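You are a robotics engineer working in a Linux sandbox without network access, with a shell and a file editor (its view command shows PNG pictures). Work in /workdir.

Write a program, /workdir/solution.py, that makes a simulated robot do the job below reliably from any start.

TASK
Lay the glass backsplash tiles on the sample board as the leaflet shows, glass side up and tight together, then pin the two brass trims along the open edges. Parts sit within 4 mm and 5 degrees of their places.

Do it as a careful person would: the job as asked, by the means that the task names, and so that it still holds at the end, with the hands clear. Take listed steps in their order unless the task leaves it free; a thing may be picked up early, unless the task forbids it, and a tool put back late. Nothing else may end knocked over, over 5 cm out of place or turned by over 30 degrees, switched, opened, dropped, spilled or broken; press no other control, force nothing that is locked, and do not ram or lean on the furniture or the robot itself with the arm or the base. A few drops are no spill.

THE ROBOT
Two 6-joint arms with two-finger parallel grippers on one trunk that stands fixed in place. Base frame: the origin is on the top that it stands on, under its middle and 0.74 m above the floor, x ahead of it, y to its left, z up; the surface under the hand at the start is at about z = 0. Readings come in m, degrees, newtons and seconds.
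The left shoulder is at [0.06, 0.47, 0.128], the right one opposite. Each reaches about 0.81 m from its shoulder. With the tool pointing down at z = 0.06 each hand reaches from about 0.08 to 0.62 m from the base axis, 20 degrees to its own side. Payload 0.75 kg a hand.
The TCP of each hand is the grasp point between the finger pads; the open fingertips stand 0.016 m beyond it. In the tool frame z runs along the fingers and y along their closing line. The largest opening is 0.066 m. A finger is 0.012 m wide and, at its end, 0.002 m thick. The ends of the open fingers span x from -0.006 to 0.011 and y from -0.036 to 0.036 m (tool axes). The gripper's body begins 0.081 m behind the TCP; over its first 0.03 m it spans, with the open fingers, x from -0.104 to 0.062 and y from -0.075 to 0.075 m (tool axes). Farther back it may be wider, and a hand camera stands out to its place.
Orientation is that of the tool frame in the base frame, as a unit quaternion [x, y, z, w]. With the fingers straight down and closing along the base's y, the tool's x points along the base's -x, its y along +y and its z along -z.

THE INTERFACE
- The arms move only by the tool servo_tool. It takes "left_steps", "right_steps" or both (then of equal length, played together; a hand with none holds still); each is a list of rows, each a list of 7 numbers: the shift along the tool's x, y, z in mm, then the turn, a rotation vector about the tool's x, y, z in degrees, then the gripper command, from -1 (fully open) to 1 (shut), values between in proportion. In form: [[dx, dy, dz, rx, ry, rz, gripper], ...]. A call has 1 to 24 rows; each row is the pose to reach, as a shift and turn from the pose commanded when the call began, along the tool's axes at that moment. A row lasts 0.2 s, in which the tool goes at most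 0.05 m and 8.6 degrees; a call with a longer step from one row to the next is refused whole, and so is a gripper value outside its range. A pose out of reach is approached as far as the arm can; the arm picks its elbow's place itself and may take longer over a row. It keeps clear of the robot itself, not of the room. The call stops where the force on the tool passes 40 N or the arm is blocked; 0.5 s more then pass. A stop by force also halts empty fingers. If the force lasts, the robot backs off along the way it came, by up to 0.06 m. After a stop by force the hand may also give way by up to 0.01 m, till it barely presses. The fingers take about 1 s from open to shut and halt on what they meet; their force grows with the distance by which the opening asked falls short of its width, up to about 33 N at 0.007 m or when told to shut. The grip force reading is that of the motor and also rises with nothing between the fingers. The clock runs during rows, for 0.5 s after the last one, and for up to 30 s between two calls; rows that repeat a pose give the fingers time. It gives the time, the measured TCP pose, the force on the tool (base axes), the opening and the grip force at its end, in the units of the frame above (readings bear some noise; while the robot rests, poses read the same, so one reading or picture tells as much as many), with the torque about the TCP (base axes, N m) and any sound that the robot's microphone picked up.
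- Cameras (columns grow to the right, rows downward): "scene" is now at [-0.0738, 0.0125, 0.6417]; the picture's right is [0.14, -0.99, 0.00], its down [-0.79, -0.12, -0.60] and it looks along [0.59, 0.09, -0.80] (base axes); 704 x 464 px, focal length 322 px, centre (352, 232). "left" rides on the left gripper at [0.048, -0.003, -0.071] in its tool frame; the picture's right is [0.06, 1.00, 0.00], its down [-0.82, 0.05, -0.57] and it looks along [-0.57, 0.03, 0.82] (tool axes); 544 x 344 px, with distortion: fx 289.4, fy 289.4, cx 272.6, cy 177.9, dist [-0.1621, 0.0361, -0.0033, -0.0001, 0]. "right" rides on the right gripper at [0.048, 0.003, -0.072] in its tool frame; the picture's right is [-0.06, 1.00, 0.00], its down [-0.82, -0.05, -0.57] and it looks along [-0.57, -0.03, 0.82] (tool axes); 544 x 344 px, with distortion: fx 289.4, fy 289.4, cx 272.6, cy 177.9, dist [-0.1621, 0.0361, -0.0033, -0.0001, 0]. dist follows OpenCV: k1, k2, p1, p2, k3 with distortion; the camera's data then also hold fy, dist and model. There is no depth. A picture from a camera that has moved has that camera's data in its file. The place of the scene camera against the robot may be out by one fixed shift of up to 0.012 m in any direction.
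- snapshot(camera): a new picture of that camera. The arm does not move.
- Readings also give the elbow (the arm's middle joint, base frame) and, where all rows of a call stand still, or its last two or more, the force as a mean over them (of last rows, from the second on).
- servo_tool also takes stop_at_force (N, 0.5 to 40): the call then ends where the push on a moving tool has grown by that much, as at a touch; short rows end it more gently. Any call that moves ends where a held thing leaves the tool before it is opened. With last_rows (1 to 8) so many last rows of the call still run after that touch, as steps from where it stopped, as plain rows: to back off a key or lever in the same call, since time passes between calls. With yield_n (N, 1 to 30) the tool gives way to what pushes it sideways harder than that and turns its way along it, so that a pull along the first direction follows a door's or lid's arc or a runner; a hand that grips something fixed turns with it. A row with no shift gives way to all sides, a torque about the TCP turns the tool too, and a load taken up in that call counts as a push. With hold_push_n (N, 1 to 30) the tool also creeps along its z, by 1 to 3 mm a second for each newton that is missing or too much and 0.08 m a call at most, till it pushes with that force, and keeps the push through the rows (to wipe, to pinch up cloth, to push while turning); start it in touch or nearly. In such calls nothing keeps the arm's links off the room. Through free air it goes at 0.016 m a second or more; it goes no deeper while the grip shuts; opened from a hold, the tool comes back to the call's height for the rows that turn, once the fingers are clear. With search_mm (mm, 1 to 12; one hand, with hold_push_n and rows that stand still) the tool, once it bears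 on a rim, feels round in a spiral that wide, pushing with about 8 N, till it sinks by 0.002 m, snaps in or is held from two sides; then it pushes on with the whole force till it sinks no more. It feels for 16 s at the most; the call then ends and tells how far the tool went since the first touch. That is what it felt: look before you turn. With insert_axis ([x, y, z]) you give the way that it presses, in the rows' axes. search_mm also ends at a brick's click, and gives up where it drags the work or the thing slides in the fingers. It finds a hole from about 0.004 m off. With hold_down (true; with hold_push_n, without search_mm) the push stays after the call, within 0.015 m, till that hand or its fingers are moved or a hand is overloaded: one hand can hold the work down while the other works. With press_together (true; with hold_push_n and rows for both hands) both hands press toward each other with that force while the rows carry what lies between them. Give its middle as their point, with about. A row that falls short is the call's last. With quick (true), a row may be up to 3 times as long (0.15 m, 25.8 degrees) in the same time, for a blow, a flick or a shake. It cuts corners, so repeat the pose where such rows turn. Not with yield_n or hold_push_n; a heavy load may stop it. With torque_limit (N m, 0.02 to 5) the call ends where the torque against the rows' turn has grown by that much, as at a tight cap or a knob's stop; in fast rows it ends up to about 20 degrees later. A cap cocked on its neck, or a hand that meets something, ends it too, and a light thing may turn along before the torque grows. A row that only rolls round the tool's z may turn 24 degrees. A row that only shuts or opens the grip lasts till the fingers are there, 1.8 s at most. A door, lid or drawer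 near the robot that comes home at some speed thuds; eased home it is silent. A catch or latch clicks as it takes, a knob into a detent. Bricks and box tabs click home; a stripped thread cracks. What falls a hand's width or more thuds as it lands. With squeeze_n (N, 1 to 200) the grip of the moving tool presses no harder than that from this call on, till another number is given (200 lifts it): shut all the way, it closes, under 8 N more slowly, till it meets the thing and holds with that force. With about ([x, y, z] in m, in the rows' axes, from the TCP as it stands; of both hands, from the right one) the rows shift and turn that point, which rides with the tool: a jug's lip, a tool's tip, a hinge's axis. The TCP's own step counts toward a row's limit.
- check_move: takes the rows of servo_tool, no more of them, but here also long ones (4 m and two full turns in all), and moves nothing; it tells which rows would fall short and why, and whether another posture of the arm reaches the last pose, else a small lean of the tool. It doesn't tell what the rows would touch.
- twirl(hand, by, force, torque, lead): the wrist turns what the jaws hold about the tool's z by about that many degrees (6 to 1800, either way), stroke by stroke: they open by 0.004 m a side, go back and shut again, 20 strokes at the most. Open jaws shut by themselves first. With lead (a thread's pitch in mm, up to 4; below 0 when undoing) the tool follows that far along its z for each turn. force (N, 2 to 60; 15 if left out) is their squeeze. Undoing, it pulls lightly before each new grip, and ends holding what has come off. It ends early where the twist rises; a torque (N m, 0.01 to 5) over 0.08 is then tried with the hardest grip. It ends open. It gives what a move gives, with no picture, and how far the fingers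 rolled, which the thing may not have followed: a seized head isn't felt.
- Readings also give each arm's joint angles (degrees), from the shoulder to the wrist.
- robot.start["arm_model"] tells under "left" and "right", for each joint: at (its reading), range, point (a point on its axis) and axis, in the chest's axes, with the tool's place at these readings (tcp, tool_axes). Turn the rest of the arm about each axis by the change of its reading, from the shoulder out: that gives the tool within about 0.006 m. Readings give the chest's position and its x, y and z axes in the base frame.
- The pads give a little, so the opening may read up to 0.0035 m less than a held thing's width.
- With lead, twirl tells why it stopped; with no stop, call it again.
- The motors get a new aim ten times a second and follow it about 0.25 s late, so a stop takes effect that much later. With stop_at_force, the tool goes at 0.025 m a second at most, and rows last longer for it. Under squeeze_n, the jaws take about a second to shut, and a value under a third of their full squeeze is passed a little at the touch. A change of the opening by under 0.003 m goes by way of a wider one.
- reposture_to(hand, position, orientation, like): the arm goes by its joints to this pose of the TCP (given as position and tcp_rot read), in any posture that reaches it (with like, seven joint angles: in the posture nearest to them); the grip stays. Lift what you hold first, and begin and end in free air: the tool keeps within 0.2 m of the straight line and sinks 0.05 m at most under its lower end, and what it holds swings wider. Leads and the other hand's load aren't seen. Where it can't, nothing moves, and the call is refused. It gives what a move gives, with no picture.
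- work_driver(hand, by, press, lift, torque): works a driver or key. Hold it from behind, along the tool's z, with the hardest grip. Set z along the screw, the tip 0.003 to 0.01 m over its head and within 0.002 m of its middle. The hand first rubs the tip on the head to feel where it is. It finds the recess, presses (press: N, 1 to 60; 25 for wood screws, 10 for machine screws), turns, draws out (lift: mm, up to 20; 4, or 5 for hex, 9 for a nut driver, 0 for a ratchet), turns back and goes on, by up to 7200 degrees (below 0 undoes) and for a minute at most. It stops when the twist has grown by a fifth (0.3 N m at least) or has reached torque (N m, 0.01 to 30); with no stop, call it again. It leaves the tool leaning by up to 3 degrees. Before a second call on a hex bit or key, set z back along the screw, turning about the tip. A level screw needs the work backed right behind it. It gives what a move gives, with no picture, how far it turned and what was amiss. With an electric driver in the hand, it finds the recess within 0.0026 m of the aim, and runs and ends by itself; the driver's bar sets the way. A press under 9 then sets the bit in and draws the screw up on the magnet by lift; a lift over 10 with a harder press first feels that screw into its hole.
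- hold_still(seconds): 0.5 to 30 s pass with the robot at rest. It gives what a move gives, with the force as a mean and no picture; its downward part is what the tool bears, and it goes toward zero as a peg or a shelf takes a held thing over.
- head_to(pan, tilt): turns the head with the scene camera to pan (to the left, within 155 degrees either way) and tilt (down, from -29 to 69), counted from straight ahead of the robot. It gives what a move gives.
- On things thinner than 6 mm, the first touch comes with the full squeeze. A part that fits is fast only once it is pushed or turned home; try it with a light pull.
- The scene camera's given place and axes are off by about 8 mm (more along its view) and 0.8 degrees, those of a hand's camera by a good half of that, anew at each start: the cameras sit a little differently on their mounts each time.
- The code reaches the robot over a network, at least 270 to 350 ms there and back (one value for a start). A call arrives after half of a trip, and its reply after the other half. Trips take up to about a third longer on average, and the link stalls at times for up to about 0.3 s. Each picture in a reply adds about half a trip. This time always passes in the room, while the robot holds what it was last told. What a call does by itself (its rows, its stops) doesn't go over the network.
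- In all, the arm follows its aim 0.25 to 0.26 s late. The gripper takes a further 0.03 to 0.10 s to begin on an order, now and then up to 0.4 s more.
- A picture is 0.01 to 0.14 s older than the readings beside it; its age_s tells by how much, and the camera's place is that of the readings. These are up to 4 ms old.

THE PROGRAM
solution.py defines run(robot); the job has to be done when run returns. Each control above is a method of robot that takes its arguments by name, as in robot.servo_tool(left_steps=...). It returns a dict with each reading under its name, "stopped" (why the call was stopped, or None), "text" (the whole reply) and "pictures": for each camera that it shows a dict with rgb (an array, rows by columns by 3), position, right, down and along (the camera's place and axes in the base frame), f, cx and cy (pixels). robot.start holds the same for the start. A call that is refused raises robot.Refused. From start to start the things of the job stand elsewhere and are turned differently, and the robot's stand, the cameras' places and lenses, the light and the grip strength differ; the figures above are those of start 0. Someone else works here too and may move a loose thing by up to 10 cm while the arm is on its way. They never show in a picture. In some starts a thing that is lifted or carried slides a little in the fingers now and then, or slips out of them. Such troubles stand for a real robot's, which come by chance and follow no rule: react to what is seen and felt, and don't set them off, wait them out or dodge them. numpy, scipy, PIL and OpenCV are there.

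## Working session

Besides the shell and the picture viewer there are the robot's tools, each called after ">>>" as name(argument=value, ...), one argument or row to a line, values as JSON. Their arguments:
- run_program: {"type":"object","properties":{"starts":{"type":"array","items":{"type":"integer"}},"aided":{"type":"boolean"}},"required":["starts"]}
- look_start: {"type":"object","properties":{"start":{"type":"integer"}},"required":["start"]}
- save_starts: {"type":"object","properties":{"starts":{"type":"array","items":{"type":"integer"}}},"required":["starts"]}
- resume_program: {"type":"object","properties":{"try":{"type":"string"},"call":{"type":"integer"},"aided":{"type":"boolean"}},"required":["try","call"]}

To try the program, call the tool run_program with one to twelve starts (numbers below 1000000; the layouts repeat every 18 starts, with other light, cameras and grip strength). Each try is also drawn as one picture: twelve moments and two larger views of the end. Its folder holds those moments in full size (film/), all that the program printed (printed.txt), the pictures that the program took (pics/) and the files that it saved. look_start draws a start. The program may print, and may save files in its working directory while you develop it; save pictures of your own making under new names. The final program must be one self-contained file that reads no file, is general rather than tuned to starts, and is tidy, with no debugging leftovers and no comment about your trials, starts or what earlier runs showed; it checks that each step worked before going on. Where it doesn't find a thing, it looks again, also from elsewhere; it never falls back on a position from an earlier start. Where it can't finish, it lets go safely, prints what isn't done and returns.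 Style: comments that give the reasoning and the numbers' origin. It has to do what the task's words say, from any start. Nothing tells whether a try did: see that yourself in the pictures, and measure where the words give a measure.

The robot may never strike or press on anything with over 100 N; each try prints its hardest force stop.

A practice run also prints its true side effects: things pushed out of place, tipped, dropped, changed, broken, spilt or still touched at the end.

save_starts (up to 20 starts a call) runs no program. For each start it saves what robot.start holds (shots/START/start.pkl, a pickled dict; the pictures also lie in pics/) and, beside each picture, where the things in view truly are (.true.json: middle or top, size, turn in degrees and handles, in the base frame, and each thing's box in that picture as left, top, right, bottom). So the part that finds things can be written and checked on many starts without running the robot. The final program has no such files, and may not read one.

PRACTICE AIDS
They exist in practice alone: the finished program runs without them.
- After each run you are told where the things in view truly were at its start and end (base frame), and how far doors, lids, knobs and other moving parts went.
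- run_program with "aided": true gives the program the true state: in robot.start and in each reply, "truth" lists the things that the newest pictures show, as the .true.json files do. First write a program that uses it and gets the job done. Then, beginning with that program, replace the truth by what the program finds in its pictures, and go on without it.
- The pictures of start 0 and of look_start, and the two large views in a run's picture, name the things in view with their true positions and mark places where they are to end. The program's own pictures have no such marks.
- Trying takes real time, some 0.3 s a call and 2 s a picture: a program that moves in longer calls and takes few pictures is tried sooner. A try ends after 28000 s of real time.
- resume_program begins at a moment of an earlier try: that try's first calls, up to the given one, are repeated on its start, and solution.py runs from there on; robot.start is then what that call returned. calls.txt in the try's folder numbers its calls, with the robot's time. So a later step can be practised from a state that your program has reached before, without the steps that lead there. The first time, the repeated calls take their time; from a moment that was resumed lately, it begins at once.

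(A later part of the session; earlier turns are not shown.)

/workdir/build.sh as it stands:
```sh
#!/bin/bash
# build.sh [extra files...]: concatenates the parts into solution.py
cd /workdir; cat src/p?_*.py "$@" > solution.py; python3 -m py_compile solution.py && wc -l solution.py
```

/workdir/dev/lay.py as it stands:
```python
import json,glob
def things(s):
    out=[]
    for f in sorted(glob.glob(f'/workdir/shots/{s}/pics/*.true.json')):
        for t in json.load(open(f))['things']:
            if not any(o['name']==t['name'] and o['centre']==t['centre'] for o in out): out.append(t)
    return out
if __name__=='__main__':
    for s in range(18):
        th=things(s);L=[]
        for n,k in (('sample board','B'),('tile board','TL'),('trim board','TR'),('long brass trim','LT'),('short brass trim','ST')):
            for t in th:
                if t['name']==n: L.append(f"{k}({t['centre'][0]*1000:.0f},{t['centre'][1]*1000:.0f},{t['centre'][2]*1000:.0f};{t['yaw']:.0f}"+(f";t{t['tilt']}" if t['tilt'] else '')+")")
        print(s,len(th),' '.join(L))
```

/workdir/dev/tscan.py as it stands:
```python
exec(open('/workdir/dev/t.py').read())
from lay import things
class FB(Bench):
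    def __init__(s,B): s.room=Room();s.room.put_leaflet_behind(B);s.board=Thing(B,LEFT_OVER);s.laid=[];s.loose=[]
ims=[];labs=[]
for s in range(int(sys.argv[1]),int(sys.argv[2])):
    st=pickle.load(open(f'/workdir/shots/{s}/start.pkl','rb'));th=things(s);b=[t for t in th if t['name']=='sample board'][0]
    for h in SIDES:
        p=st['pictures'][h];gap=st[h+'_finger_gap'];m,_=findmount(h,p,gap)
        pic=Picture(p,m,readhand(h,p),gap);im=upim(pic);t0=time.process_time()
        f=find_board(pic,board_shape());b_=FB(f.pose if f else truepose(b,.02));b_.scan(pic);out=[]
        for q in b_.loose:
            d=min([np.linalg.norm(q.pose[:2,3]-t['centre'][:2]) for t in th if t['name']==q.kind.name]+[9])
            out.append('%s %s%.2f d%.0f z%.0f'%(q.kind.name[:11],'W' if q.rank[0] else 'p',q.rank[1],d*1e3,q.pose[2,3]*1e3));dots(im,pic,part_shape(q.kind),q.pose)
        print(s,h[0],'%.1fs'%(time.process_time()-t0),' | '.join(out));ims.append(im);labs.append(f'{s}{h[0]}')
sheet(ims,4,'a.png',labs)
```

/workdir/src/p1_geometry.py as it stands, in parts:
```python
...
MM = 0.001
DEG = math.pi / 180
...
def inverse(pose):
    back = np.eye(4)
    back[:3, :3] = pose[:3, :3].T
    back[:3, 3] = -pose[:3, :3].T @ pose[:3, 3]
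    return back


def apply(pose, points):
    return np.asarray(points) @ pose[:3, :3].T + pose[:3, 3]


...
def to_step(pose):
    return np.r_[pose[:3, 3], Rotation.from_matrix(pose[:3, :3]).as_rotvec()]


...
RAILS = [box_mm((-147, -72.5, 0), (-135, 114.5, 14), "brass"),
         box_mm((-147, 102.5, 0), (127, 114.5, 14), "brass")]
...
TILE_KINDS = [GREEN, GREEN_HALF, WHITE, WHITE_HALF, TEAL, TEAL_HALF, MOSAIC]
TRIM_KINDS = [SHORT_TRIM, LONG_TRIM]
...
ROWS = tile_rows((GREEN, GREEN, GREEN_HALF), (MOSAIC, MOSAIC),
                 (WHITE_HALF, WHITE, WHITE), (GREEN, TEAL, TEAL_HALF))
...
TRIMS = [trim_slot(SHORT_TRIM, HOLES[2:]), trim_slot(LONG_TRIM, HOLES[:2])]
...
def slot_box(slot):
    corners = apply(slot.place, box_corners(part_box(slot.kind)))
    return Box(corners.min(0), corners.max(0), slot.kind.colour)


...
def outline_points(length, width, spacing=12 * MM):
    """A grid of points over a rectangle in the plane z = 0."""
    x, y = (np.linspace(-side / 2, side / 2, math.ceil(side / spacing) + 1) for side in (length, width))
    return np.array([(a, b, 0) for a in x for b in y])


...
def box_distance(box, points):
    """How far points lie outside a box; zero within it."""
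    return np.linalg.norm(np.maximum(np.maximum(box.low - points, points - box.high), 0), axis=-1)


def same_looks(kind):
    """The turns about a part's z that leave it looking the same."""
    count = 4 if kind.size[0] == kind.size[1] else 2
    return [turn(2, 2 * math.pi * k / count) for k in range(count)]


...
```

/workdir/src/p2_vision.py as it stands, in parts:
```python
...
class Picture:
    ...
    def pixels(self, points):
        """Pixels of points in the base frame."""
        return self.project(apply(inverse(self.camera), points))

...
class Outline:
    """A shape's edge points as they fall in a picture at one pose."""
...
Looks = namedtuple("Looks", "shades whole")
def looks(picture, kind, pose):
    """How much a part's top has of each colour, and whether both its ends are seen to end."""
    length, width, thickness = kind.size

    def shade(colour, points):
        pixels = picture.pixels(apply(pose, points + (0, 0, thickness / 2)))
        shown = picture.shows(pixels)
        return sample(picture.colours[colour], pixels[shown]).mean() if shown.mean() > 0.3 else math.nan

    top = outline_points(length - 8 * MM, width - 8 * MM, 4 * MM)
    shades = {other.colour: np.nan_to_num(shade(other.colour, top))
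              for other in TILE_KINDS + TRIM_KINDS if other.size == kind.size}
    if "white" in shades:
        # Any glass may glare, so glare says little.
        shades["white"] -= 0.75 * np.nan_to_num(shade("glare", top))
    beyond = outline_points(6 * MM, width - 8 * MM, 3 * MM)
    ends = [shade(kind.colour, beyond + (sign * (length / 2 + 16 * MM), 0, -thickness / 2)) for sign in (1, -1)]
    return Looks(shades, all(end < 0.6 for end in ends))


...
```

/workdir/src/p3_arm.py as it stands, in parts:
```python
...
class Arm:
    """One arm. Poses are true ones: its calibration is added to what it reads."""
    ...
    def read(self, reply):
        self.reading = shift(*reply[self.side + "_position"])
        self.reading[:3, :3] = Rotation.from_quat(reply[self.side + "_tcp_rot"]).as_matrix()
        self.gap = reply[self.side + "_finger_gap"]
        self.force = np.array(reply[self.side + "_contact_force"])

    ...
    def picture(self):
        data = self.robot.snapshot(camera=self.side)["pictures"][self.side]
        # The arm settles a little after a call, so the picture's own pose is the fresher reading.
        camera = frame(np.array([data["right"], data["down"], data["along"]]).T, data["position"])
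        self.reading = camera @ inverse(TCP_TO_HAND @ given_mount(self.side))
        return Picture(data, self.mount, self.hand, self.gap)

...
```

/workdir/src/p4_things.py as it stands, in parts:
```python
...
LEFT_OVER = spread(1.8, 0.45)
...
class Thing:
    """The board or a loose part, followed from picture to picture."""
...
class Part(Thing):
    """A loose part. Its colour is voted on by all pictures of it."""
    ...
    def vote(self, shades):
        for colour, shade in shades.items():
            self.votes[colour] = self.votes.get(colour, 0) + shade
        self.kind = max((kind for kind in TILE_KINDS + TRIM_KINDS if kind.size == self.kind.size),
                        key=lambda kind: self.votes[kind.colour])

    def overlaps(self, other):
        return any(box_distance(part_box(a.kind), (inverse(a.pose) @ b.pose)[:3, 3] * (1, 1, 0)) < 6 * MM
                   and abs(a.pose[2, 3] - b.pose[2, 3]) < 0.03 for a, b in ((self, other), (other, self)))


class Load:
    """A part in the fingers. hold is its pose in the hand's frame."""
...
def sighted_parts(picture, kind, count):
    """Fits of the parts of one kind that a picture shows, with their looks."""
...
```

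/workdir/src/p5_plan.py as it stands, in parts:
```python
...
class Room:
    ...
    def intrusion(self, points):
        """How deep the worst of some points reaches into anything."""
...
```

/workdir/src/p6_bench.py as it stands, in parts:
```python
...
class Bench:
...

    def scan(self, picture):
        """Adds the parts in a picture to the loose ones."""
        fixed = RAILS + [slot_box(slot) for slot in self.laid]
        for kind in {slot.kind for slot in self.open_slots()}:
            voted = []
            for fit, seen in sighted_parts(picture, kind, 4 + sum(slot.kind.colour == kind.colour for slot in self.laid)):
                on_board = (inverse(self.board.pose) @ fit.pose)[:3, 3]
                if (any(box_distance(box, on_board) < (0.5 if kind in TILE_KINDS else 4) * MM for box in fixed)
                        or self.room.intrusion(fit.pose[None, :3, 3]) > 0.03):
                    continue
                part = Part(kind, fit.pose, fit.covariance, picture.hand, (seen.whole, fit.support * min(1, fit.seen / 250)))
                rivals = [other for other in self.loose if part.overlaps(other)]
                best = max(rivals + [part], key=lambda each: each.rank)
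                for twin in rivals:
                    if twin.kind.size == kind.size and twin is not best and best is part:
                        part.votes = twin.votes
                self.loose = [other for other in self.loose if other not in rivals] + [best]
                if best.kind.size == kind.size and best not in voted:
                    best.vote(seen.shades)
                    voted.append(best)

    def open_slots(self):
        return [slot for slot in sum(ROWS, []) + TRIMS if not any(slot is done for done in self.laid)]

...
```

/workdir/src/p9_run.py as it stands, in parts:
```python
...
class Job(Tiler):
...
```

View /workdir/v/b.png

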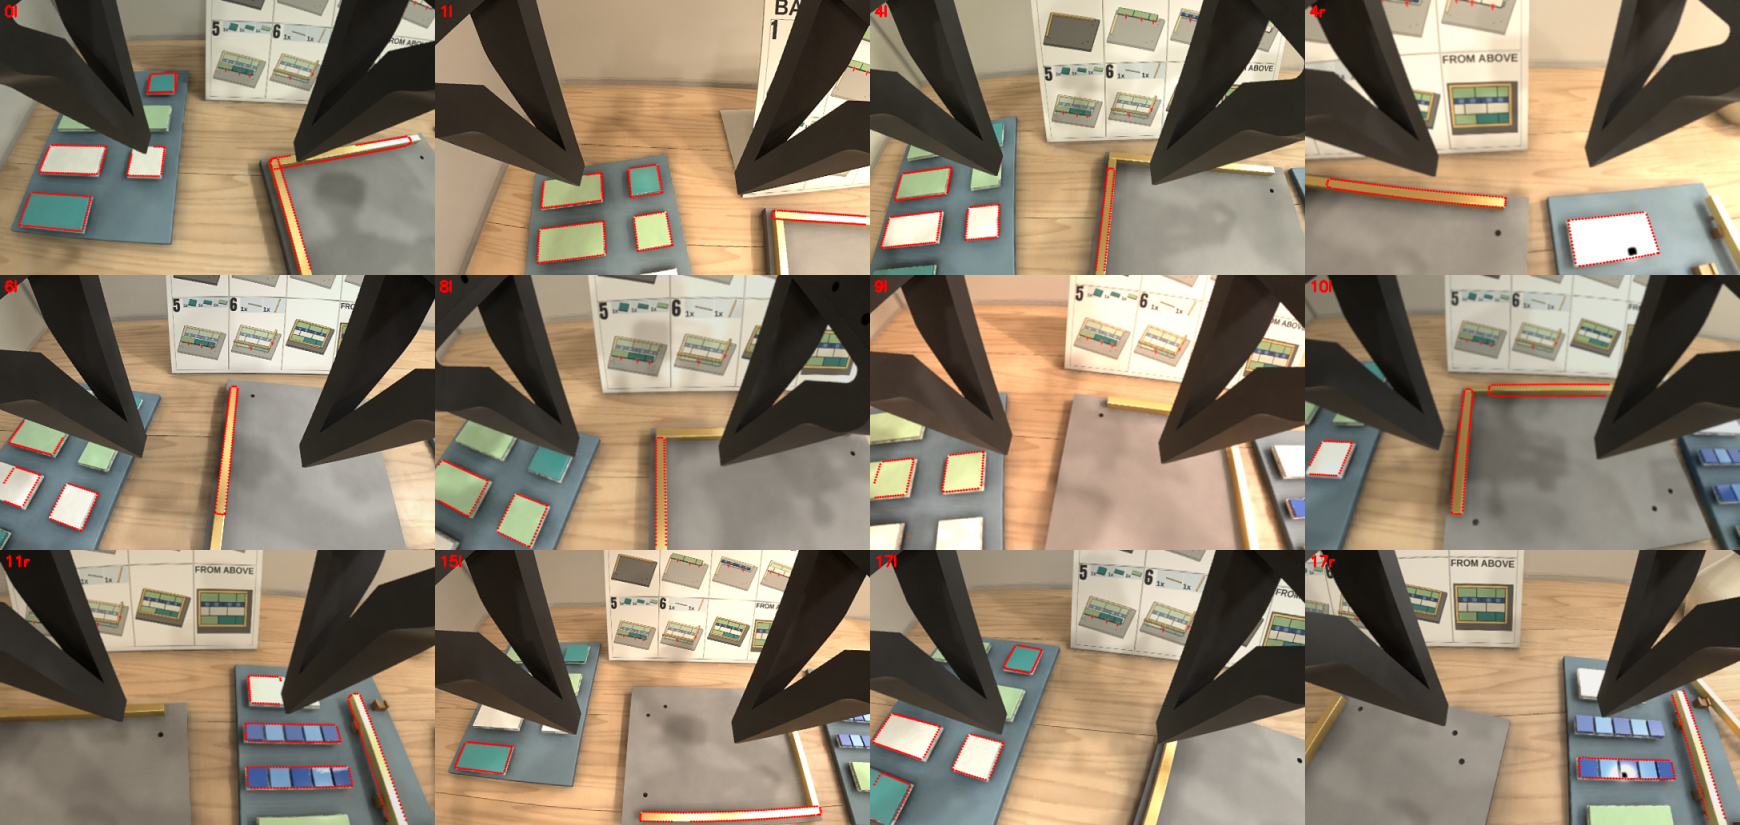

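```bash
cd /workdir && python3 - <<'E'
p='src/p2_vision.py';s=open(p).read()
s=s.replace('''    beyond = outline_points(6 * MM, width - 8 * MM, 3 * MM)
    ends = [shade(kind.colour, beyond + (sign * (length / 2 + 16 * MM), 0, -thickness / 2)) for sign in (1, -1)]
    return Looks(shades, all(end < 0.6 for end in ends))''','''    beyond = outline_points(6 * MM, width - 8 * MM, 3 * MM) + (length / 2 + 16 * MM, 0, -thickness / 2)
    return Looks(shades, all(shade(kind.colour, apply(turned, beyond)) < 0.6 for turned in same_looks(kind)))''')
open(p,'w').write(s)
p='src/p6_bench.py';s=open(p).read()
old=s[s.index("    def scan(self"):s.index("    def open_slots")]
new='''    def is_fixed(self, picture, kind, pose):
        """Whether what looks like a loose part is a rail, a laid part or a drawing on the leaflet."""
        boxes = RAILS + [slot_box(slot) for slot in self.laid]
        middle, eye = apply(inverse(self.board.pose), [pose[:3, 3], picture.camera[:3, 3]])
        margin = 2 * MM
        if kind in TRIM_KINDS:
            # A rail passes for a trim at another height, so follow the line of sight to the rails' height.
            middle += (eye - middle) * (7 * MM - middle[2]) / (eye[2] - middle[2])
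            boxes, margin = [box for box in boxes if box.colour == "brass"], 8 * MM
        return any(box_distance(box, middle) < margin for box in boxes) or self.room.intrusion(pose[None, :3, 3]) > 0.03

    def scan(self, picture):
        """Adds the parts in a picture to the loose ones. Of two sightings in one place, the better stays."""
        voted = []
        for kind in dict.fromkeys(slot.kind for slot in self.open_slots()):
            for fit, seen in sighted_parts(picture, kind, 4 + sum(slot.kind.colour == kind.colour for slot in self.laid)):
                if self.is_fixed(picture, kind, fit.pose):
                    continue
                part = Part(kind, fit.pose, fit.covariance, picture.hand, (seen.whole, fit.support * min(1, fit.seen / 250)))
                rivals = [other for other in self.loose if part.overlaps(other)]
                part.votes = next((other.votes for other in rivals if other.kind.size == kind.size), {})
                best = max(rivals + [part], key=lambda each: each.rank)
                self.loose = [other for other in self.loose if other not in rivals] + [best]
                if best.votes is part.votes:
                    best.vote({} if any(votes is best.votes for votes in voted) else seen.shades)
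                    voted.append(best.votes)

'''
s=s.replace(old,new);open(p,'w').write(s)
E
cat > src/debug.py <<'E'


# ---- development hooks (not in the final program) ----
import pickle as _pk, time as _tm, traceback as _tb, os as _os, glob as _gl
LOG = dict(pics=[], fits=[], calls=[], notes=[], saves=[])
_U = np.array([1e3] * 3 + [1 / DEG] * 3)
np.set_printoptions(precision=1, suppress=True, linewidth=200)
_T = dict(t=0.0, n=0)
_FN = _tb.extract_stack()[-1].filename
def _where():
    return '>'.join(f.name for f in _tb.extract_stack()[:-2] if f.name[0] not in '_<' and f.name not in ('run', 'work', 'insist', 'call') and f.filename == _FN)
class _Spy:
    def __init__(s, r): s._r = r; s.start = r.start; s.Refused = r.Refused
    def __getattr__(s, name):
        f = getattr(s._r, name)
        def call(**k):
            r = f(**k); _T['n'] += 1
            _T['t'] = r.get('time_s', _T['t'])
            if r.get('truth'): _T['truth'] = r['truth']
            LOG['calls'].append(dict(n=_T['n'], name=name, args=k, where=_where(), reply={a: b for a, b in r.items() if a not in ('pictures', 'truth')}))
            if r.get('stopped'): note('[stopped: %s]' % r['stopped'][:160])
            return r
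        return call
_pic0 = Arm.picture
def _pic(self):
    p = _pic0(self); p.index = len(LOG['pics'])
    d = dict(p.data); d['rgb'] = cv2.imencode('.png', d['rgb'])[1]
    j = _T.get('job')
    LOG['pics'].append(dict(data=d, mount=self.mount, hand=p.hand, gap=p.gap, side=self.side, n=_T['n'], t=_T['t'], where=_where(), offsets=self.offsets.copy(), truth=_T.get('truth'),
        laid=len(j.laid) if j else 0, board=j and j.board and j.board.pose, hold=self.load and self.load.hold))
    return p
Arm.picture = _pic
_fit0 = fit_shape
def fit_shape(picture, shape, guess, covariance, covers=()):
    f = _fit0(picture, shape, guess, covariance, covers)
    try: px = Outline(picture, shape, f.pose, covers).pixels.astype(np.float16)
    except Exception: px = np.zeros((0, 2))
    LOG['fits'].append(dict(pic=getattr(picture, 'index', -1), where=_where(), guess=guess, prior=covariance, fit=tuple(f), px=px, camera=picture.camera,
        boxes=[tuple(b) for b in shape.boxes], plain=[tuple(b) for b in shape.plain], edges=[tuple(e) for e in shape.fixed_edges], covers=[(tuple(b), p) for b, p in covers]))
    return f
def note(*a):
    LOG['notes'].append('%d t=%.0f p%d ' % (_T['n'], _T['t'], len(LOG['pics']) - 1) + ' '.join(str(x) for x in a))
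_print = print
def print(*a, **k): note('PRINT', *a); _print('t=%.0f' % _T['t'], *[str(x)[:170] for x in a], **k)
def _wrap(cls, name, after):
    f = getattr(cls, name, None)
    if f is None: return
    def _w(self, *a, **k):
        r = f(self, *a, **k)
        try: x = after(self, r, *a, **k)
        except Exception as e: x = ('hook failed', e)
        if x is not None: note(name, *x)
        return r
    setattr(cls, name, _w)
def _stock(j): return [' | '.join('%s%s %s' % (p.kind.name[:11], '' if p.rank[0] else '?', np.round(p.pose[:3, 3] * 1e3).astype(int)) for p in j.loose)]
def _plain(j):
    return dict(arms=[dict(offsets=a.offsets, mount=a.mount, command=a.command, command_known=a.command_known, opening=a.opening,
                           load=a.load and dict(kind=a.load.kind.name, hold=a.load.hold, width=a.load.width)) for a in j.arms], leaflet=j.room.leaflet, parked=set(j.parked),
                board=dict(j.board.__dict__), laid=[i for i, s in enumerate(sum(ROWS, []) + TRIMS) if any(s is o for o in j.laid)],
                loose=[{**p.__dict__, 'kind': p.kind.name, 'votes': dict(p.votes)} for p in j.loose], n=_T['n'], t=_T['t'])
def _save(j, tag):
    LOG['saves'].append({**_plain(j), 'tag': tag}); return ['SAVE', tag]
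def _restore(j, s):
    K = {k.name: k for k in TILE_KINDS + TRIM_KINDS}
    for a, d in zip(j.arms, s['arms']):
        a.__dict__.update(d)
        if d['load']:
            a.load = Load.__new__(Load); a.load.__dict__.update(d['load']); a.load.kind = K[d['load']['kind']]
            a.load.part = Part(a.load.kind, a.hand @ a.load.hold, LEFT_OVER); a.load.part.pins_known = True; a.load.part.votes = {a.load.kind.colour: 1.0}
    j.room.leaflet, j.parked = s['leaflet'], set(s['parked']); j.board = Thing(None, None); j.board.__dict__.update(s['board'])
    j.laid = [(sum(ROWS, []) + TRIMS)[i] for i in s['laid']]
    for d in s['loose']:
        p = Part(K[d['kind']], d['pose'], d['covariance']); p.__dict__.update({**d, 'kind': p.kind}); j.loose.append(p)
    _T['n'], _T['t'] = s['n'], s['t']
_wrap(Job, 'calibrate', lambda j, r: [np.r_[j.arms[0].offsets, j.arms[1].offsets] / DEG, to_step(j.board.pose) * _U])
_wrap(Job, 'survey', lambda j, r: _stock(j))
_wrap(Job, 'look_for', lambda j, r, *a: _stock(j))
_wrap(Job, 'locate_board', lambda j, r: [to_step(j.board.pose) * _U])
_wrap(Job, 'follow_board', lambda j, r, *a: None if r else ['FAILED'])
_wrap(Load, 'follow', lambda l, r, *a: None if r else ['in hand FAILED'])
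_wrap(Job, 'pick', lambda j, r, a, p, g: [r, a.side, p.kind.name, np.round(p.pose[:3, 3] * 1e3), 'lean %.0f gap %.1f' % (math.atan2(g[0, 2], -g[2, 2]) / DEG, a.gap * 1e3)])
_wrap(Job, 'lower', lambda j, r, a, p: [to_step(inverse(p) @ inverse(j.board.pose) @ a.hand @ a.load.hold) * _U])
_wrap(Job, 'set_down', lambda j, r, a, p: [to_step(p) * _U])
_wrap(Job, 'push', lambda j, r, s, d, g: [s.kind.name, d, '%.1f' % (g * 1e3)])
_wrap(Job, 'inspect', lambda j, r, s, *a: [s.kind.name, None if r is None else r * _U])
_wrap(Job, 'insist', lambda j, r, step, *a: _save(j, step.__name__ + ' ' + (a[0].kind.name if a else '')))
_init0 = Job.__init__
def _init(self, robot):
    _init0(self, robot); _T['job'] = self
    if robot.start.get('time_s', 0) > 5:
        # resumed: take the state that an earlier try saved at this very moment
        for f in sorted(_gl.glob('/workdir/runs/*/saves.pkl'), reverse=True):
            for s in _pk.load(open(f, 'rb')):
                if abs(s['t'] - robot.start['time_s']) < 0.02 and np.allclose(s['at'], robot.start['left_position'] + robot.start['right_position'], atol=0.004):
                    _restore(self, s); self.calibrate = self.survey = lambda: None; _print('restored', f, s['tag']); return
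        raise RuntimeError('no saved state at %s' % robot.start['time_s'])
Job.__init__ = _init
_save0 = _save
def _save(j, tag):
    r = _save0(j, tag); c = [c['reply'] for c in LOG['calls'] if 'left_position' in c['reply']]
    if c: LOG['saves'][-1]['at'] = list(c[-1]['left_position']) + list(c[-1]['right_position'])
    else: LOG['saves'].pop()
    return r
_run = run
def run(robot):
    try: _run(_Spy(robot))
    except Exception: _print(_tb.format_exc()[-1200:])
    finally:
        _print('calls', _T['n'], 'pics', len(LOG['pics']), 'sim s', _T['t'], 'cpu', round(_tm.process_time()))
        _pk.dump(LOG, open('log.pkl', 'wb')); _pk.dump(LOG['saves'], open('saves.pkl', 'wb')); open('notes.txt', 'w').write('\n'.join(LOG['notes']) + '\n')
E
export OMP_NUM_THREADS=1; ./build.sh src/debug.py; python3 dev/tscan.py 6 10 | cut -c1-200
```

```text
1748 solution.py
6 l 4.6s green tile W0.47 d25 z17 | white half  W0.77 d21 z25 | white half  p0.44 d104 z22
6 r 3.7s green tile W0.69 d15 z25 | blue mosaic W0.82 d23 z9 | short brass p0.67 d38 z35
7 l 3.3s teal tile W0.89 d9 z39
7 r 3.4s blue mosaic W0.94 d14 z8 | blue mosaic W0.95 d16 z8 | white tile p0.68 d19 z18 | short brass p0.93 d22 z28
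8 l 3.4s green tile p0.69 d15 z14 | green half  p0.80 d18 z17
8 r 3.5s white tile W0.98 d7 z25
9 l 3.4s green tile p0.56 d31 z19 | green half  W0.72 d24 z21
9 r 3.1s blue mosaic W0.87 d14 z21 | blue mosaic W0.89 d18 z9 | white tile W0.92 d15 z27
```

>>> run_program(
  starts=[0,3,6,10,15,2],
  aided=true,
)

```text
start 0: the program ran to its end; ended at 933 s after 388 calls; force stops 0; side effects: none; picture: runs/012_start0/film.png
truly, at the start (base frame, m): sample board middle [0.367, 0.111, 0.017], turned -79.0 degrees; green tile middle [0.601, 0.578, 0.026], turned -88.0 degrees; green tile middle [0.521, 0.576, 0.026], turned -88.0 degrees; green half tile middle [0.524, 0.456, 0.026], turned -88.0 degrees; blue mosaic strip middle [0.367, -0.155, 0.026], turned -88.0 degrees; blue mosaic strip middle [0.422, -0.154, 0.026], turned -88.0 degrees; white half tile middle [0.444, 0.453, 0.026], turned -88.0 degrees; white tile middle [0.487, -0.149, 0.026], turned -88.0 degrees; white tile middle [0.441, 0.573, 0.026], turned -88.0 degrees; green tile middle [0.302, -0.154, 0.026], turned -88.0 degrees; teal tile middle [0.361, 0.571, 0.026], turned -88.0 degrees; teal half tile middle [0.604, 0.458, 0.026], turned -88.0 degrees; short brass trim middle [0.339, -0.294, 0.026], turned -23.0 degrees; long brass trim middle [0.345, -0.397, 0.012], turned 174.0 degrees; trim board middle [0.388, -0.207, 0.015], turned -88.0 degrees; tile board middle [0.492, 0.53, 0.011], turned -88.0 degrees
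truly, at the end (base frame, m): sample board middle [0.367, 0.111, 0.017], turned -79.0 degrees; green tile middle [0.423, 0.207, 0.024], turned -83.0 degrees; green tile middle [0.377, 0.299, 0.024], turned 110.0 degrees; green half tile middle [0.458, 0.035, 0.024], turned -172.0 degrees; blue mosaic strip middle [0.367, -0.155, 0.026], turned -88.0 degrees; blue mosaic strip middle [0.422, -0.154, 0.026], turned -88.0 degrees; white half tile middle [0.444, 0.453, 0.026], turned -88.0 degrees; white tile middle [0.487, -0.149, 0.026], turned -88.0 degrees; white tile middle [0.441, 0.573, 0.026], turned -88.0 degrees; green tile middle [0.434, 0.108, 0.024], turned -83.0 degrees; teal tile middle [0.361, 0.571, 0.026], turned -88.0 degrees; teal half tile middle [0.604, 0.458, 0.026], turned -88.0 degrees; short brass trim middle [0.339, -0.294, 0.026], turned -23.0 degrees; long brass trim middle [0.345, -0.397, 0.012], turned 174.0 degrees; tile board middle [0.492, 0.53, 0.011], turned -88.0 degrees; trim board middle [0.388, -0.207, 0.015], turned -88.0 degrees
t=266 Trouble: the left arm stopped in row 11 (left hand): the held thing left the tool; the commanded pose is now the measured one
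t=566 Trouble: the green half tile stays 6 mm from its place
t=669 Trouble: the green half tile stays 4 mm from its place
t=729 Trouble: the green half tile stays 5 mm from its place
t=804 Trouble: the green half tile stays 6 mm from its place
t=926 Trouble: the green half tile stays 3 mm from its place
t=926 Not done, because the green half tile stays 3 mm from its place: blue mosaic strip, blue mosaic strip, white half tile, white tile, white tile, green tile, teal tile, teal half tile, short brass trim, long brass trim
calls 388 pics 127 sim s 933.2 cpu 124

start 3: the program ran to its end; ended at 654 s after 253 calls; force stops 0; side effects: none; picture: runs/012_start3/film.png
truly, at the start (base frame, m): sample board middle [0.315, 0.076, 0.017], turned -166.0 degrees; green tile middle [0.459, 0.433, 0.026], turned -93.0 degrees; green tile middle [0.379, 0.437, 0.026], turned -93.0 degrees; green half tile middle [0.373, 0.318, 0.026], turned -93.0 degrees; blue mosaic strip middle [0.37, -0.204, 0.026], turned -96.0 degrees; blue mosaic strip middle [0.424, -0.21, 0.026], turned -96.0 degrees; white half tile middle [0.293, 0.322, 0.026], turned -93.0 degrees; white tile middle [0.489, -0.214, 0.026], turned -96.0 degrees; white tile middle [0.299, 0.441, 0.026], turned -93.0 degrees; green tile middle [0.305, -0.194, 0.026], turned -96.0 degrees; teal tile middle [0.219, 0.445, 0.026], turned -93.0 degrees; teal half tile middle [0.453, 0.314, 0.026], turned -93.0 degrees; short brass trim middle [0.271, -0.303, 0.021], turned 162.0 degrees; long brass trim middle [0.333, -0.417, 0.012], turned -2.0 degrees; trim board middle [0.384, -0.258, 0.015], turned -96.0 degrees; tile board middle [0.347, 0.394, 0.011], turned -93.0 degrees
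truly, at the end (base frame, m): sample board middle [0.315, 0.076, 0.017], turned -166.0 degrees; green tile middle [0.459, 0.433, 0.026], turned -93.0 degrees; white half tile middle [0.293, 0.322, 0.026], turned -93.0 degrees; white tile middle [0.489, -0.214, 0.026], turned -96.0 degrees; white tile middle [0.299, 0.441, 0.026], turned -93.0 degrees; teal half tile middle [0.453, 0.314, 0.026], turned -93.0 degrees; short brass trim middle [0.271, -0.303, 0.021], turned 162.0 degrees; long brass trim middle [0.333, -0.417, 0.012], turned -2.0 degrees; tile board middle [0.347, 0.394, 0.011], turned -93.0 degrees; trim board middle [0.384, -0.258, 0.015], turned -96.0 degrees; round vase middle [0.65, -0.56, 0.095], turned 110.0 degrees
t=562 Trouble: the white half tile is no longer at [0.3 0.3 0. ]
t=584 Trouble: the white half tile is no longer at [0.3 0.3 0. ]
t=603 Trouble: the white half tile is no longer at [0.3 0.3 0. ]
t=624 Trouble: the white half tile is no longer at [0.3 0.3 0. ]
t=646 Trouble: the white half tile is no longer at [0.3 0.3 0. ]
t=646 Not done, because the white half tile is no longer at [0.3 0.3 0. ]: white half tile, white tile, white tile, green tile, teal tile, teal half tile, short brass trim, long brass trim
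calls 253 pics 86 sim s 654.1 cpu 90

start 6: the program ran to its end; ended at 1281 s after 512 calls; force stops 0; side effects: none; picture: runs/012_start6/film.png
truly, at the start (base frame, m): sample board middle [0.379, 0.07, 0.017], turned -6.0 degrees; green tile middle [0.495, 0.464, 0.026], turned -100.0 degrees; green tile middle [0.416, 0.479, 0.026], turned -100.0 degrees; green half tile middle [0.395, 0.361, 0.026], turned -100.0 degrees; blue mosaic strip middle [0.326, -0.239, 0.026], turned -89.0 degrees; blue mosaic strip middle [0.381, -0.238, 0.026], turned -89.0 degrees; white half tile middle [0.316, 0.375, 0.026], turned -100.0 degrees; white tile middle [0.445, -0.234, 0.026], turned -89.0 degrees; white tile middle [0.338, 0.493, 0.026], turned -100.0 degrees; green tile middle [0.26, -0.237, 0.026], turned -89.0 degrees; teal tile middle [0.259, 0.507, 0.026], turned -100.0 degrees; teal half tile middle [0.474, 0.346, 0.026], turned -100.0 degrees; short brass trim middle [0.347, -0.34, 0.028], turned 1.0 degrees; long brass trim middle [0.385, -0.459, 0.019], turned 145.0 degrees; trim board middle [0.346, -0.29, 0.015], turned -89.0 degrees; tile board middle [0.379, 0.44, 0.011], turned -100.0 degrees
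truly, at the end (base frame, m): sample board middle [0.379, 0.07, 0.017], turned -6.0 degrees; green tile middle [0.401, 0.146, 0.024], turned 174.0 degrees; green half tile middle [0.475, 0.138, 0.024], turned -96.0 degrees; blue mosaic strip middle [0.435, 0.105, 0.024], turned -6.0 degrees; white tile middle [0.443, 0.067, 0.024], turned 174.0 degrees; white tile middle [0.344, 0.077, 0.024], turned 174.0 degrees; green tile middle [0.289, 0.033, 0.024], turned -6.0 degrees; teal tile middle [0.388, 0.023, 0.024], turned 174.0 degrees; teal half tile middle [0.463, 0.015, 0.024], turned 174.0 degrees; short brass trim middle [0.347, -0.34, 0.028], turned 1.0 degrees; long brass trim middle [0.385, -0.459, 0.019], turned 145.0 degrees; tile board middle [0.379, 0.44, 0.011], turned -100.0 degrees; trim board middle [0.346, -0.29, 0.015], turned -89.0 degrees; round vase middle [0.65, -0.56, 0.095], turned 110.0 degrees; scroll arm middle [0.275, 0.338, -0.231], turned -90.0 degrees; scroll arm middle [0.375, 0.338, -0.231], turned -90.0 degrees
t=474 Trouble: the blue mosaic strip is no longer at [ 0.4 -0.2  0. ]
t=622 Trouble: the blue mosaic strip is no longer at [ 0.4 -0.2  0. ]
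t=672 Trouble: the blue mosaic strip is no longer at [ 0.4 -0.2  0. ]
t=833 Trouble: the white half tile is no longer at [0.3 0.4 0. ]
t=853 Trouble: the white half tile is no longer at [0.3 0.4 0. ]
t=873 Trouble: the white half tile is no longer at [0.3 0.4 0. ]
t=936 Trouble: the white tile is no longer at [0.3 0.5 0. ]
calls 512 pics 159 sim s 1281.0 cpu 165

start 10: the program ran to its end; ended at 647 s after 243 calls; force stops 0; side effects: none; picture: runs/012_start10/film.png
truly, at the start (base frame, m): sample board middle [0.409, 0.051, 0.017], turned -86.0 degrees; green tile middle [0.453, 0.49, 0.026], turned -88.0 degrees; green half tile middle [0.459, 0.37, 0.026], turned -88.0 degrees; blue mosaic strip middle [0.35, -0.203, 0.026], turned -90.0 degrees; blue mosaic strip middle [0.405, -0.203, 0.026], turned -90.0 degrees; white half tile middle [0.379, 0.367, 0.026], turned -88.0 degrees; white tile middle [0.47, -0.2, 0.026], turned -90.0 degrees; green tile middle [0.285, -0.2, 0.026], turned -90.0 degrees; teal half tile middle [0.538, 0.374, 0.026], turned -88.0 degrees; short brass trim middle [0.302, -0.393, 0.012], turned -5.0 degrees; long brass trim middle [0.195, -0.13, 0.012], turned 74.0 degrees; trim board middle [0.37, -0.255, 0.015], turned -90.0 degrees; leaflet middle [0.672, 0.045, 0.133], turned -89.0 degrees; tile board middle [0.425, 0.444, 0.011], turned -88.0 degrees
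truly, at the end (base frame, m): sample board middle [0.409, 0.051, 0.017], turned -86.0 degrees; green tile middle [0.487, 0.043, 0.024], turned -86.0 degrees; green tile middle [0.479, 0.142, 0.024], turned -86.0 degrees; green half tile middle [0.493, -0.032, 0.024], turned -86.0 degrees; blue mosaic strip middle [0.35, -0.203, 0.026], turned -90.0 degrees; blue mosaic strip middle [0.405, -0.203, 0.026], turned -90.0 degrees; white tile middle [0.47, -0.2, 0.026], turned -90.0 degrees; green tile middle [0.285, -0.2, 0.026], turned -90.0 degrees; short brass trim middle [0.302, -0.393, 0.012], turned -5.0 degrees; tile board middle [0.425, 0.444, 0.011], turned -88.0 degrees; trim board middle [0.37, -0.255, 0.015], turned -90.0 degrees; round vase middle [0.65, -0.56, 0.095], turned 110.0 degrees; scroll arm middle [0.175, 0.338, -0.231], turned -90.0 degrees
t=237 Trouble: the left arm stopped in row 9 (left hand): the held thing left the tool; the commanded pose is now the measured one
t=517 Trouble: the blue mosaic strip is no longer at [ 0.3 -0.2  0. ]
t=540 Trouble: the blue mosaic strip is no longer at [ 0.4 -0.2  0. ]
t=570 Trouble: the blue mosaic strip is no longer at [ 0.4 -0.2  0. ]
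t=597 Trouble: the blue mosaic strip is no longer at [ 0.4 -0.2  0. ]
t=636 Trouble: the blue mosaic strip is no longer at [ 0.4 -0.2  0. ]
t=636 Not done, because the blue mosaic strip is no longer at [ 0.4 -0.2  0. ]: blue mosaic strip, blue mosaic strip, white half tile, white tile, white tile, green tile, teal tile, teal half tile, short brass trim, long brass trim
calls 243 pics 87 sim s 646.5 cpu 142

start 15: the program ran to its end; ended at 434 s after 179 calls; force stops 4, the hardest at 54 N; side effects: none; picture: runs/012_start15/film.png
truly, at the start (base frame, m): sample board middle [0.371, 0.106, 0.017], turned 90.0 degrees; green tile middle [0.573, 0.51, 0.026], turned -90.0 degrees; green tile middle [0.493, 0.51, 0.026], turned -90.0 degrees; green half tile middle [0.493, 0.39, 0.026], turned -90.0 degrees; blue mosaic strip middle [0.373, -0.188, 0.026], turned -94.0 degrees; blue mosaic strip middle [0.428, -0.192, 0.026], turned -94.0 degrees; white half tile middle [0.413, 0.391, 0.026], turned -90.0 degrees; white tile middle [0.493, -0.194, 0.026], turned -94.0 degrees; white tile middle [0.413, 0.511, 0.026], turned -90.0 degrees; green tile middle [0.309, -0.18, 0.026], turned -94.0 degrees; teal tile middle [0.333, 0.511, 0.026], turned -90.0 degrees; teal half tile middle [0.573, 0.39, 0.026], turned -90.0 degrees; short brass trim middle [0.386, -0.291, 0.028], turned -4.0 degrees; long brass trim middle [0.408, -0.414, 0.014], turned -160.0 degrees; trim board middle [0.389, -0.242, 0.015], turned -94.0 degrees; leaflet middle [0.67, 0.11, 0.133], turned -90.0 degrees
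truly, at the end (base frame, m): sample board middle [0.371, 0.106, 0.017], turned 90.0 degrees; green tile middle [0.524, 0.437, 0.032], turned -91.0 degrees; green tile middle [0.295, 0.021, 0.024], turned 92.0 degrees; blue mosaic strip middle [0.373, -0.188, 0.026], turned -94.0 degrees; blue mosaic strip middle [0.428, -0.192, 0.026], turned -94.0 degrees; white half tile middle [0.413, 0.391, 0.026], turned -90.0 degrees; white tile middle [0.493, -0.194, 0.026], turned -94.0 degrees; white tile middle [0.413, 0.511, 0.026], turned -90.0 degrees; green tile middle [0.309, -0.18, 0.026], turned -94.0 degrees; teal tile middle [0.333, 0.511, 0.026], turned -90.0 degrees; short brass trim middle [0.386, -0.291, 0.028], turned -4.0 degrees; long brass trim middle [0.408, -0.414, 0.014], turned -160.0 degrees; tile board middle [0.463, 0.466, 0.011], turned -90.0 degrees; trim board middle [0.389, -0.242, 0.015], turned -94.0 degrees; round vase middle [0.65, -0.51, 0.095], turned 110.0 degrees; scroll arm middle [0.175, 0.388, -0.231], turned -90.0 degrees
t=337 Trouble: the left arm stopped in row 9 (left hand): the held thing left the tool; the commanded pose is now the measured one
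t=388 Trouble: the left arm stopped in row 3 (left hand): the force on the tool passed its limit at 43 N (the readings are from after the stop); the commanded pose is now the m
t=400 Trouble: the left arm stopped in row 4 (left hand): the force on the tool passed its limit at 42 N (the readings are from after the stop); the commanded pose is now the m
t=413 Trouble: the left arm stopped in row 2 (left hand): the force on the tool passed its limit at 54 N (the readings are from after the stop); the commanded pose is now the m
t=425 Trouble: the left arm stopped in row 4 (left hand): the force on the tool passed its limit at 40 N (the readings are from after the stop); the commanded pose is now the m
t=425 Not done, because the left arm stopped in row 4 (left hand): the force on the tool passed its limit at 40 N (the readings are from after the stop); the commanded pose is  green tile, green half tile, blue mosaic strip, blue mosaic strip, white half tile, white tile, white tile, green tile, teal tile, teal half tile, short brass trim, long 
calls 179 pics 61 sim s 433.3 cpu 74

start 2: the program ran to its end; ended at 399 s after 137 calls; force stops 5, the hardest at 44 N; side effects: none; picture: runs/012_start2/film.png
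truly, at the start (base frame, m): sample board middle [0.386, 0.012, 0.017], turned -91.0 degrees; green tile middle [0.516, 0.454, 0.026], turned -79.0 degrees; green tile middle [0.438, 0.438, 0.026], turned -79.0 degrees; green half tile middle [0.462, 0.32, 0.026], turned -79.0 degrees; blue mosaic strip middle [0.333, -0.257, 0.026], turned -95.0 degrees; blue mosaic strip middle [0.388, -0.262, 0.026], turned -95.0 degrees; white half tile middle [0.383, 0.304, 0.026], turned -79.0 degrees; white tile middle [0.453, -0.265, 0.026], turned -95.0 degrees; white tile middle [0.359, 0.422, 0.026], turned -79.0 degrees; green tile middle [0.268, -0.248, 0.026], turned -95.0 degrees; teal tile middle [0.281, 0.406, 0.026], turned -79.0 degrees; teal half tile middle [0.54, 0.336, 0.026], turned -79.0 degrees; long brass trim middle [0.339, -0.41, 0.028], turned -5.0 degrees; tile board middle [0.417, 0.388, 0.011], turned -79.0 degrees; trim board middle [0.348, -0.311, 0.015], turned -95.0 degrees; leaflet middle [0.652, 0.001, 0.133], turned -94.0 degrees
truly, at the end (base frame, m): sample board middle [0.386, 0.012, 0.017], turned -91.0 degrees; green tile middle [0.516, 0.454, 0.026], turned -79.0 degrees; green tile middle [0.438, 0.438, 0.026], turned -79.0 degrees; green half tile middle [0.462, 0.32, 0.026], turned -79.0 degrees; blue mosaic strip middle [0.333, -0.257, 0.026], turned -95.0 degrees; blue mosaic strip middle [0.388, -0.262, 0.026], turned -95.0 degrees; white half tile middle [0.383, 0.304, 0.026], turned -79.0 degrees; white tile middle [0.453, -0.265, 0.026], turned -95.0 degrees; white tile middle [0.359, 0.422, 0.026], turned -79.0 degrees; green tile middle [0.268, -0.248, 0.026], turned -95.0 degrees; teal tile middle [0.281, 0.406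, 0.026], turned -79.0 degrees; long brass trim middle [0.339, -0.41, 0.028], turned -5.0 degrees; tile board middle [0.417, 0.388, 0.011], turned -79.0 degrees; trim board middle [0.348, -0.311, 0.015], turned -95.0 degrees; round vase middle [0.65, -0.61, 0.095], turned 110.0 degrees; pink glass column middle [0.335, 0.415, -0.229], turned -90.0 degrees
t=145 Trouble: the left arm stopped in row 2 (left hand): the force on the tool passed its limit at 43 N (the readings are from after the stop); the commanded pose is now the m
t=205 Trouble: the left arm stopped in row 2 (left hand): the force on the tool passed its limit at 44 N (the readings are from after the stop); the commanded pose is now the m
t=260 Trouble: the left arm stopped in row 7 (left hand): the force on the tool passed its limit at 40 N (the readings are from after the stop); the commanded pose is now the m
t=321 Trouble: the left arm stopped in row 8 (left hand): the force on the tool passed its limit at 40 N (the readings are from after the stop); the commanded pose is now the m
t=395 Trouble: the left arm stopped in row 2 (left hand): the force on the tool passed its limit at 43 N (the readings are from after the stop); the commanded pose is now the m
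t=395 Not done, because the left arm stopped in row 2 (left hand): the force on the tool passed its limit at 43 N (the readings are from after the stop); the commanded pose is  green tile, green tile, green half tile, blue mosaic strip, blue mosaic strip, white half tile, white tile, white tile, green tile, teal tile, teal half tile, short brass
calls 137 pics 58 sim s 398.6 cpu 140
```

```bash
cd /workdir; cut -c1-230 runs/012_start6/notes.txt | grep -v SAVE | head -90
```

```text
6 t=13 p2 locate_board [370.6  77.2  18.9  -0.4   3.   -3.5]
32 t=73 p14 calibrate [-0.9  0.2 -0.1  2.4 -1.8  1.2  1.3  0.3 -0.4 -3.  -1.3 -0.6] [381.8  69.9  20.    0.    0.   -5.6]
81 t=215 p36 survey white tile? [569 237  40] | green tile [421 481  23] | blue mosaic? [ 386 -241   30] | short brass [ 360 -437   16] | white half  [320 375  26] | white tile [344 495  19] | teal tile [264 509  28] | green tile 
88 t=235 p38 pick True left green tile [422. 481.  22.] lean 0 gap 48.9
90 t=239 p39 follow_board FAILED
93 t=248 p40 locate_board [383.2  69.7  20.1   0.2   0.1  -5.6]
96 t=260 p40 lower [-0.3  0.4 -2.   0.2 -0.  -0.1]
103 t=277 p41 push green tile [0. 1. 0.] 14.0
105 t=279 p42 inspect green tile [-0.5 -0.9 -0.1 -0.   0.  -0. ]
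110 t=291 p43 push green tile [0. 1. 0.] 0.9
112 t=293 p44 inspect green tile [ 1.6 -0.5 -3.7 -0.4 -0.1 -0.2]
119 t=309 p46 pick True left green tile [500. 466.  22.] lean 0 gap 48.9
122 t=316 p47 lower [ 0.5  1.1 -0.5  0.5 -0.  -0.5]
129 t=334 p48 push green tile [0. 1. 0.] 14.0
131 t=336 p49 inspect green tile [ 0.9 -0.4 -3.7 -0.3 -0.1  0. ]
140 t=353 p51 pick True left green half tile [401. 361.  23.] lean 8 gap 48.6
142 t=357 p52 follow_board FAILED
145 t=367 p53 locate_board [382.2  70.   19.1  -0.3  -0.5  -5.8]
148 t=381 p53 lower [ 1.  -0.1 -2.   0.3 -0.  -0.1]
155 t=398 p54 push green half tile [0. 1. 0.] 14.0
157 t=400 p55 inspect green half tile [-0.5 -1.2 -0.1  0.  -0.  -1.4]
162 t=413 p56 push green half tile [0. 1. 0.] 1.2
164 t=415 p57 inspect green half tile [-0.6 -1.3 -0.1  0.  -0.  -1.5]
169 t=428 p58 push green half tile [0. 1. 0.] 1.3
171 t=430 p59 inspect green half tile [-0.6 -0.9 -0.   0.  -0.  -1. ]
176 t=442 p60 push green half tile [-1.  0.  0.] 3.0
178 t=444 p61 inspect green half tile [ 1.5 -0.4 -3.6  0.2 -0.2  0.2]
183 t=457 p62 push green half tile [-1.  0.  0.] 1.5
185 t=459 p63 inspect green half tile [-1.6 -0.5 -0.1 -0.   0.   0. ]
190 t=474 p65 PRINT Trouble: the blue mosaic strip is no longer at [ 0.4 -0.2  0. ]
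193 t=480 p66 locate_board [382.8  69.7  19.5  -0.2  -0.   -5.6]
199 t=502 p69 look_for white tile? [569 237  40] | short brass [ 360 -437   16] | white half  [320 375  26] | white tile [344 495  19] | teal tile [264 509  28] | teal half t [481 355  15] | short brass? [ 354 -340   34] | blue mo
207 t=524 p71 pick True right blue mosaic strip [ 331. -235.   22.] lean 8 gap 23.5
210 t=532 p72 lower [-0.   0.6 -0.5  0.1  0.3  0.2]
211 t=534 p72 set_down [-100.  -60.    4.   -0.    0.   90.]
223 t=560 p75 pick True left blue mosaic strip [276.  12.  21.] lean 0 gap 23.6
225 t=564 p76 follow_board FAILED
228 t=574 p77 locate_board [382.4  69.9  19.2  -0.5  -0.3  -5.7]
231 t=588 p77 lower [-0.7 -0.9 -1.9  0.2  0.1 -0.6]
238 t=604 p78 push blue mosaic strip [0. 1. 0.] 14.0
240 t=606 p79 inspect blue mosaic strip [-0.7 -0.3 -0.  -0.   0.   0.1]
245 t=622 p81 PRINT Trouble: the blue mosaic strip is no longer at [ 0.4 -0.2  0. ]
248 t=629 p82 locate_board [382.3  69.8  19.7  -0.1   0.3  -5.2]
257 t=661 p86 look_for white tile? [569 237  40] | short brass [ 360 -437   16] | white half  [320 375  26] | white tile [344 495  19] | teal tile [264 509  28] | teal half t [481 355  15] | green tile [ 266 -238   24] | blue mosa
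260 t=672 p87 PRINT Trouble: the blue mosaic strip is no longer at [ 0.4 -0.2  0. ]
262 t=676 p88 locate_board [382.6  70.   19.5  -0.1   0.2  -5.3]
271 t=706 p92 look_for white tile? [569 237  40] | short brass [ 360 -437   16] | white half  [320 375  26] | white tile [344 495  19] | teal tile [264 509  28] | teal half t [481 355  15] | blue mosaic? [ 387 -237   21] | green t
278 t=726 p94 pick True right blue mosaic strip [ 386. -235.   23.] lean 8 gap 23.7
280 t=729 p95 follow in hand FAILED
281 t=733 p95 lower [-0.1 -1.  -0.6 -0.1  0.3  0. ]
282 t=736 p95 set_down [-100.  -60.    4.   -0.    0.   90.]
294 t=761 p98 pick True left blue mosaic strip [277.  11.  20.] lean 8 gap 23.5
297 t=767 p99 follow_board FAILED
300 t=777 p100 locate_board [382.3  70.3  19.1  -0.5  -0.5  -5.9]
303 t=791 p100 lower [ 0.8  0.8 -3.9  0.3  0.3 -0. ]
310 t=808 p101 push blue mosaic strip [0. 1. 0.] 14.0
312 t=810 p102 inspect blue mosaic strip [-1.  -0.5 -0.   0.   0.  -0.6]
317 t=822 p103 push blue mosaic strip [-1.  0.  0.] 3.0
319 t=825 p104 inspect blue mosaic strip [ 0.5 -0.7 -3.5 -0.6 -0.7 -0.4]
323 t=833 p106 PRINT Trouble: the white half tile is no longer at [0.3 0.4 0. ]
326 t=840 p107 locate_board [382.5  70.1  19.8  -0.7   0.3  -5.8]
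328 t=844 p108 look_for white tile? [569 237  40] | short brass [ 360 -437   16] | teal tile [264 509  28] | green tile [ 266 -238   24] | white tile [ 454 -235   24] | short brass [ 353 -342   32] | white half  [322 376  22] | wh
332 t=853 p110 PRINT Trouble: the white half tile is no longer at [0.3 0.4 0. ]
335 t=860 p111 locate_board [382.3  70.2  19.5  -0.9   0.4  -5.8]
337 t=864 p112 look_for white tile? [569 237  40] | short brass [ 360 -437   16] | teal tile [264 509  28] | green tile [ 266 -238   24] | white tile [ 454 -235   24] | short brass [ 353 -342   32] | white half  [322 376  22] | wh
341 t=873 p114 PRINT Trouble: the white half tile is no longer at [0.3 0.4 0. ]
344 t=880 p115 locate_board [382.1  70.2  19.2  -0.8   0.2  -5.8]
346 t=884 p116 look_for white tile? [569 237  40] | short brass [ 360 -437   16] | teal tile [264 509  28] | green tile [ 266 -238   24] | white tile [ 454 -235   24] | short brass [ 353 -342   32] | white half  [323 376  21] | wh
353 t=900 p118 pick True left white half tile [323. 376.  23.] lean 0 gap 48.6
357 t=908 p119 lower [ 1.5 -0.1  0.7  0.2 -0.1  0.2]
364 t=926 p120 push white half tile [0. 1. 0.] 14.0
366 t=928 p121 inspect white half tile [ 0.3  0.9 -0.2 -0.  -0.   0.1]
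370 t=936 p123 PRINT Trouble: the white tile is no longer at [0.3 0.5 0. ]
373 t=942 p124 look_for white tile? [569 237  40] | short brass [ 360 -437   16] | green tile [ 266 -238   24] | white tile [ 454 -235   24] | short brass [ 353 -342   32] | green tile? [458 128  14] | teal half t [481 355  15] | 
379 t=955 p126 pick True left white tile [344. 495.  23.] lean 0 gap 48.9
383 t=966 p127 lower [ 0.5  1.6  0.7  0.4 -0.1 -0.1]
390 t=983 p128 push white tile [0. 1. 0.] 14.0
392 t=985 p129 inspect white tile [-0.9  0.4 -0.2 -0.   0.   0.2]
400 t=1006 p131 pick True right white tile [ 451. -233.   23.] lean 0 gap 49.1
405 t=1018 p132 lower [ 0.8  0.8  1.  -0.1 -0.3  0.2]
406 t=1021 p132 set_down [-60. -90.   4.   0.   0.   0.]
413 t=1039 p134 pick True left white tile [313. -13.  23.] lean 16 gap 48.8
416 t=1046 p135 lower [-0.6 -0.4  0.2 -0.1  0.1 -0.2]
423 t=1063 p136 push white tile [0. 1. 0.] 14.0
425 t=1065 p137 inspect white tile [-1.  -0.8 -0.2 -0.   0.  -0.8]
430 t=1081 p138 push white tile [-1.  0.  0.] 3.0
432 t=1083 p139 inspect white tile [-0.9  0.8 -2.7 -0.1 -0.1  0.2]
441 t=1106 p141 pick True right green tile [ 266. -237.   24.] lean -8 gap 49.1
444 t=1114 p142 lower [-0.  -1.  -1.6  0.3  0.1 -0.1]
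451 t=1131 p143 push green tile [0. 1. 0.] 14.0
```

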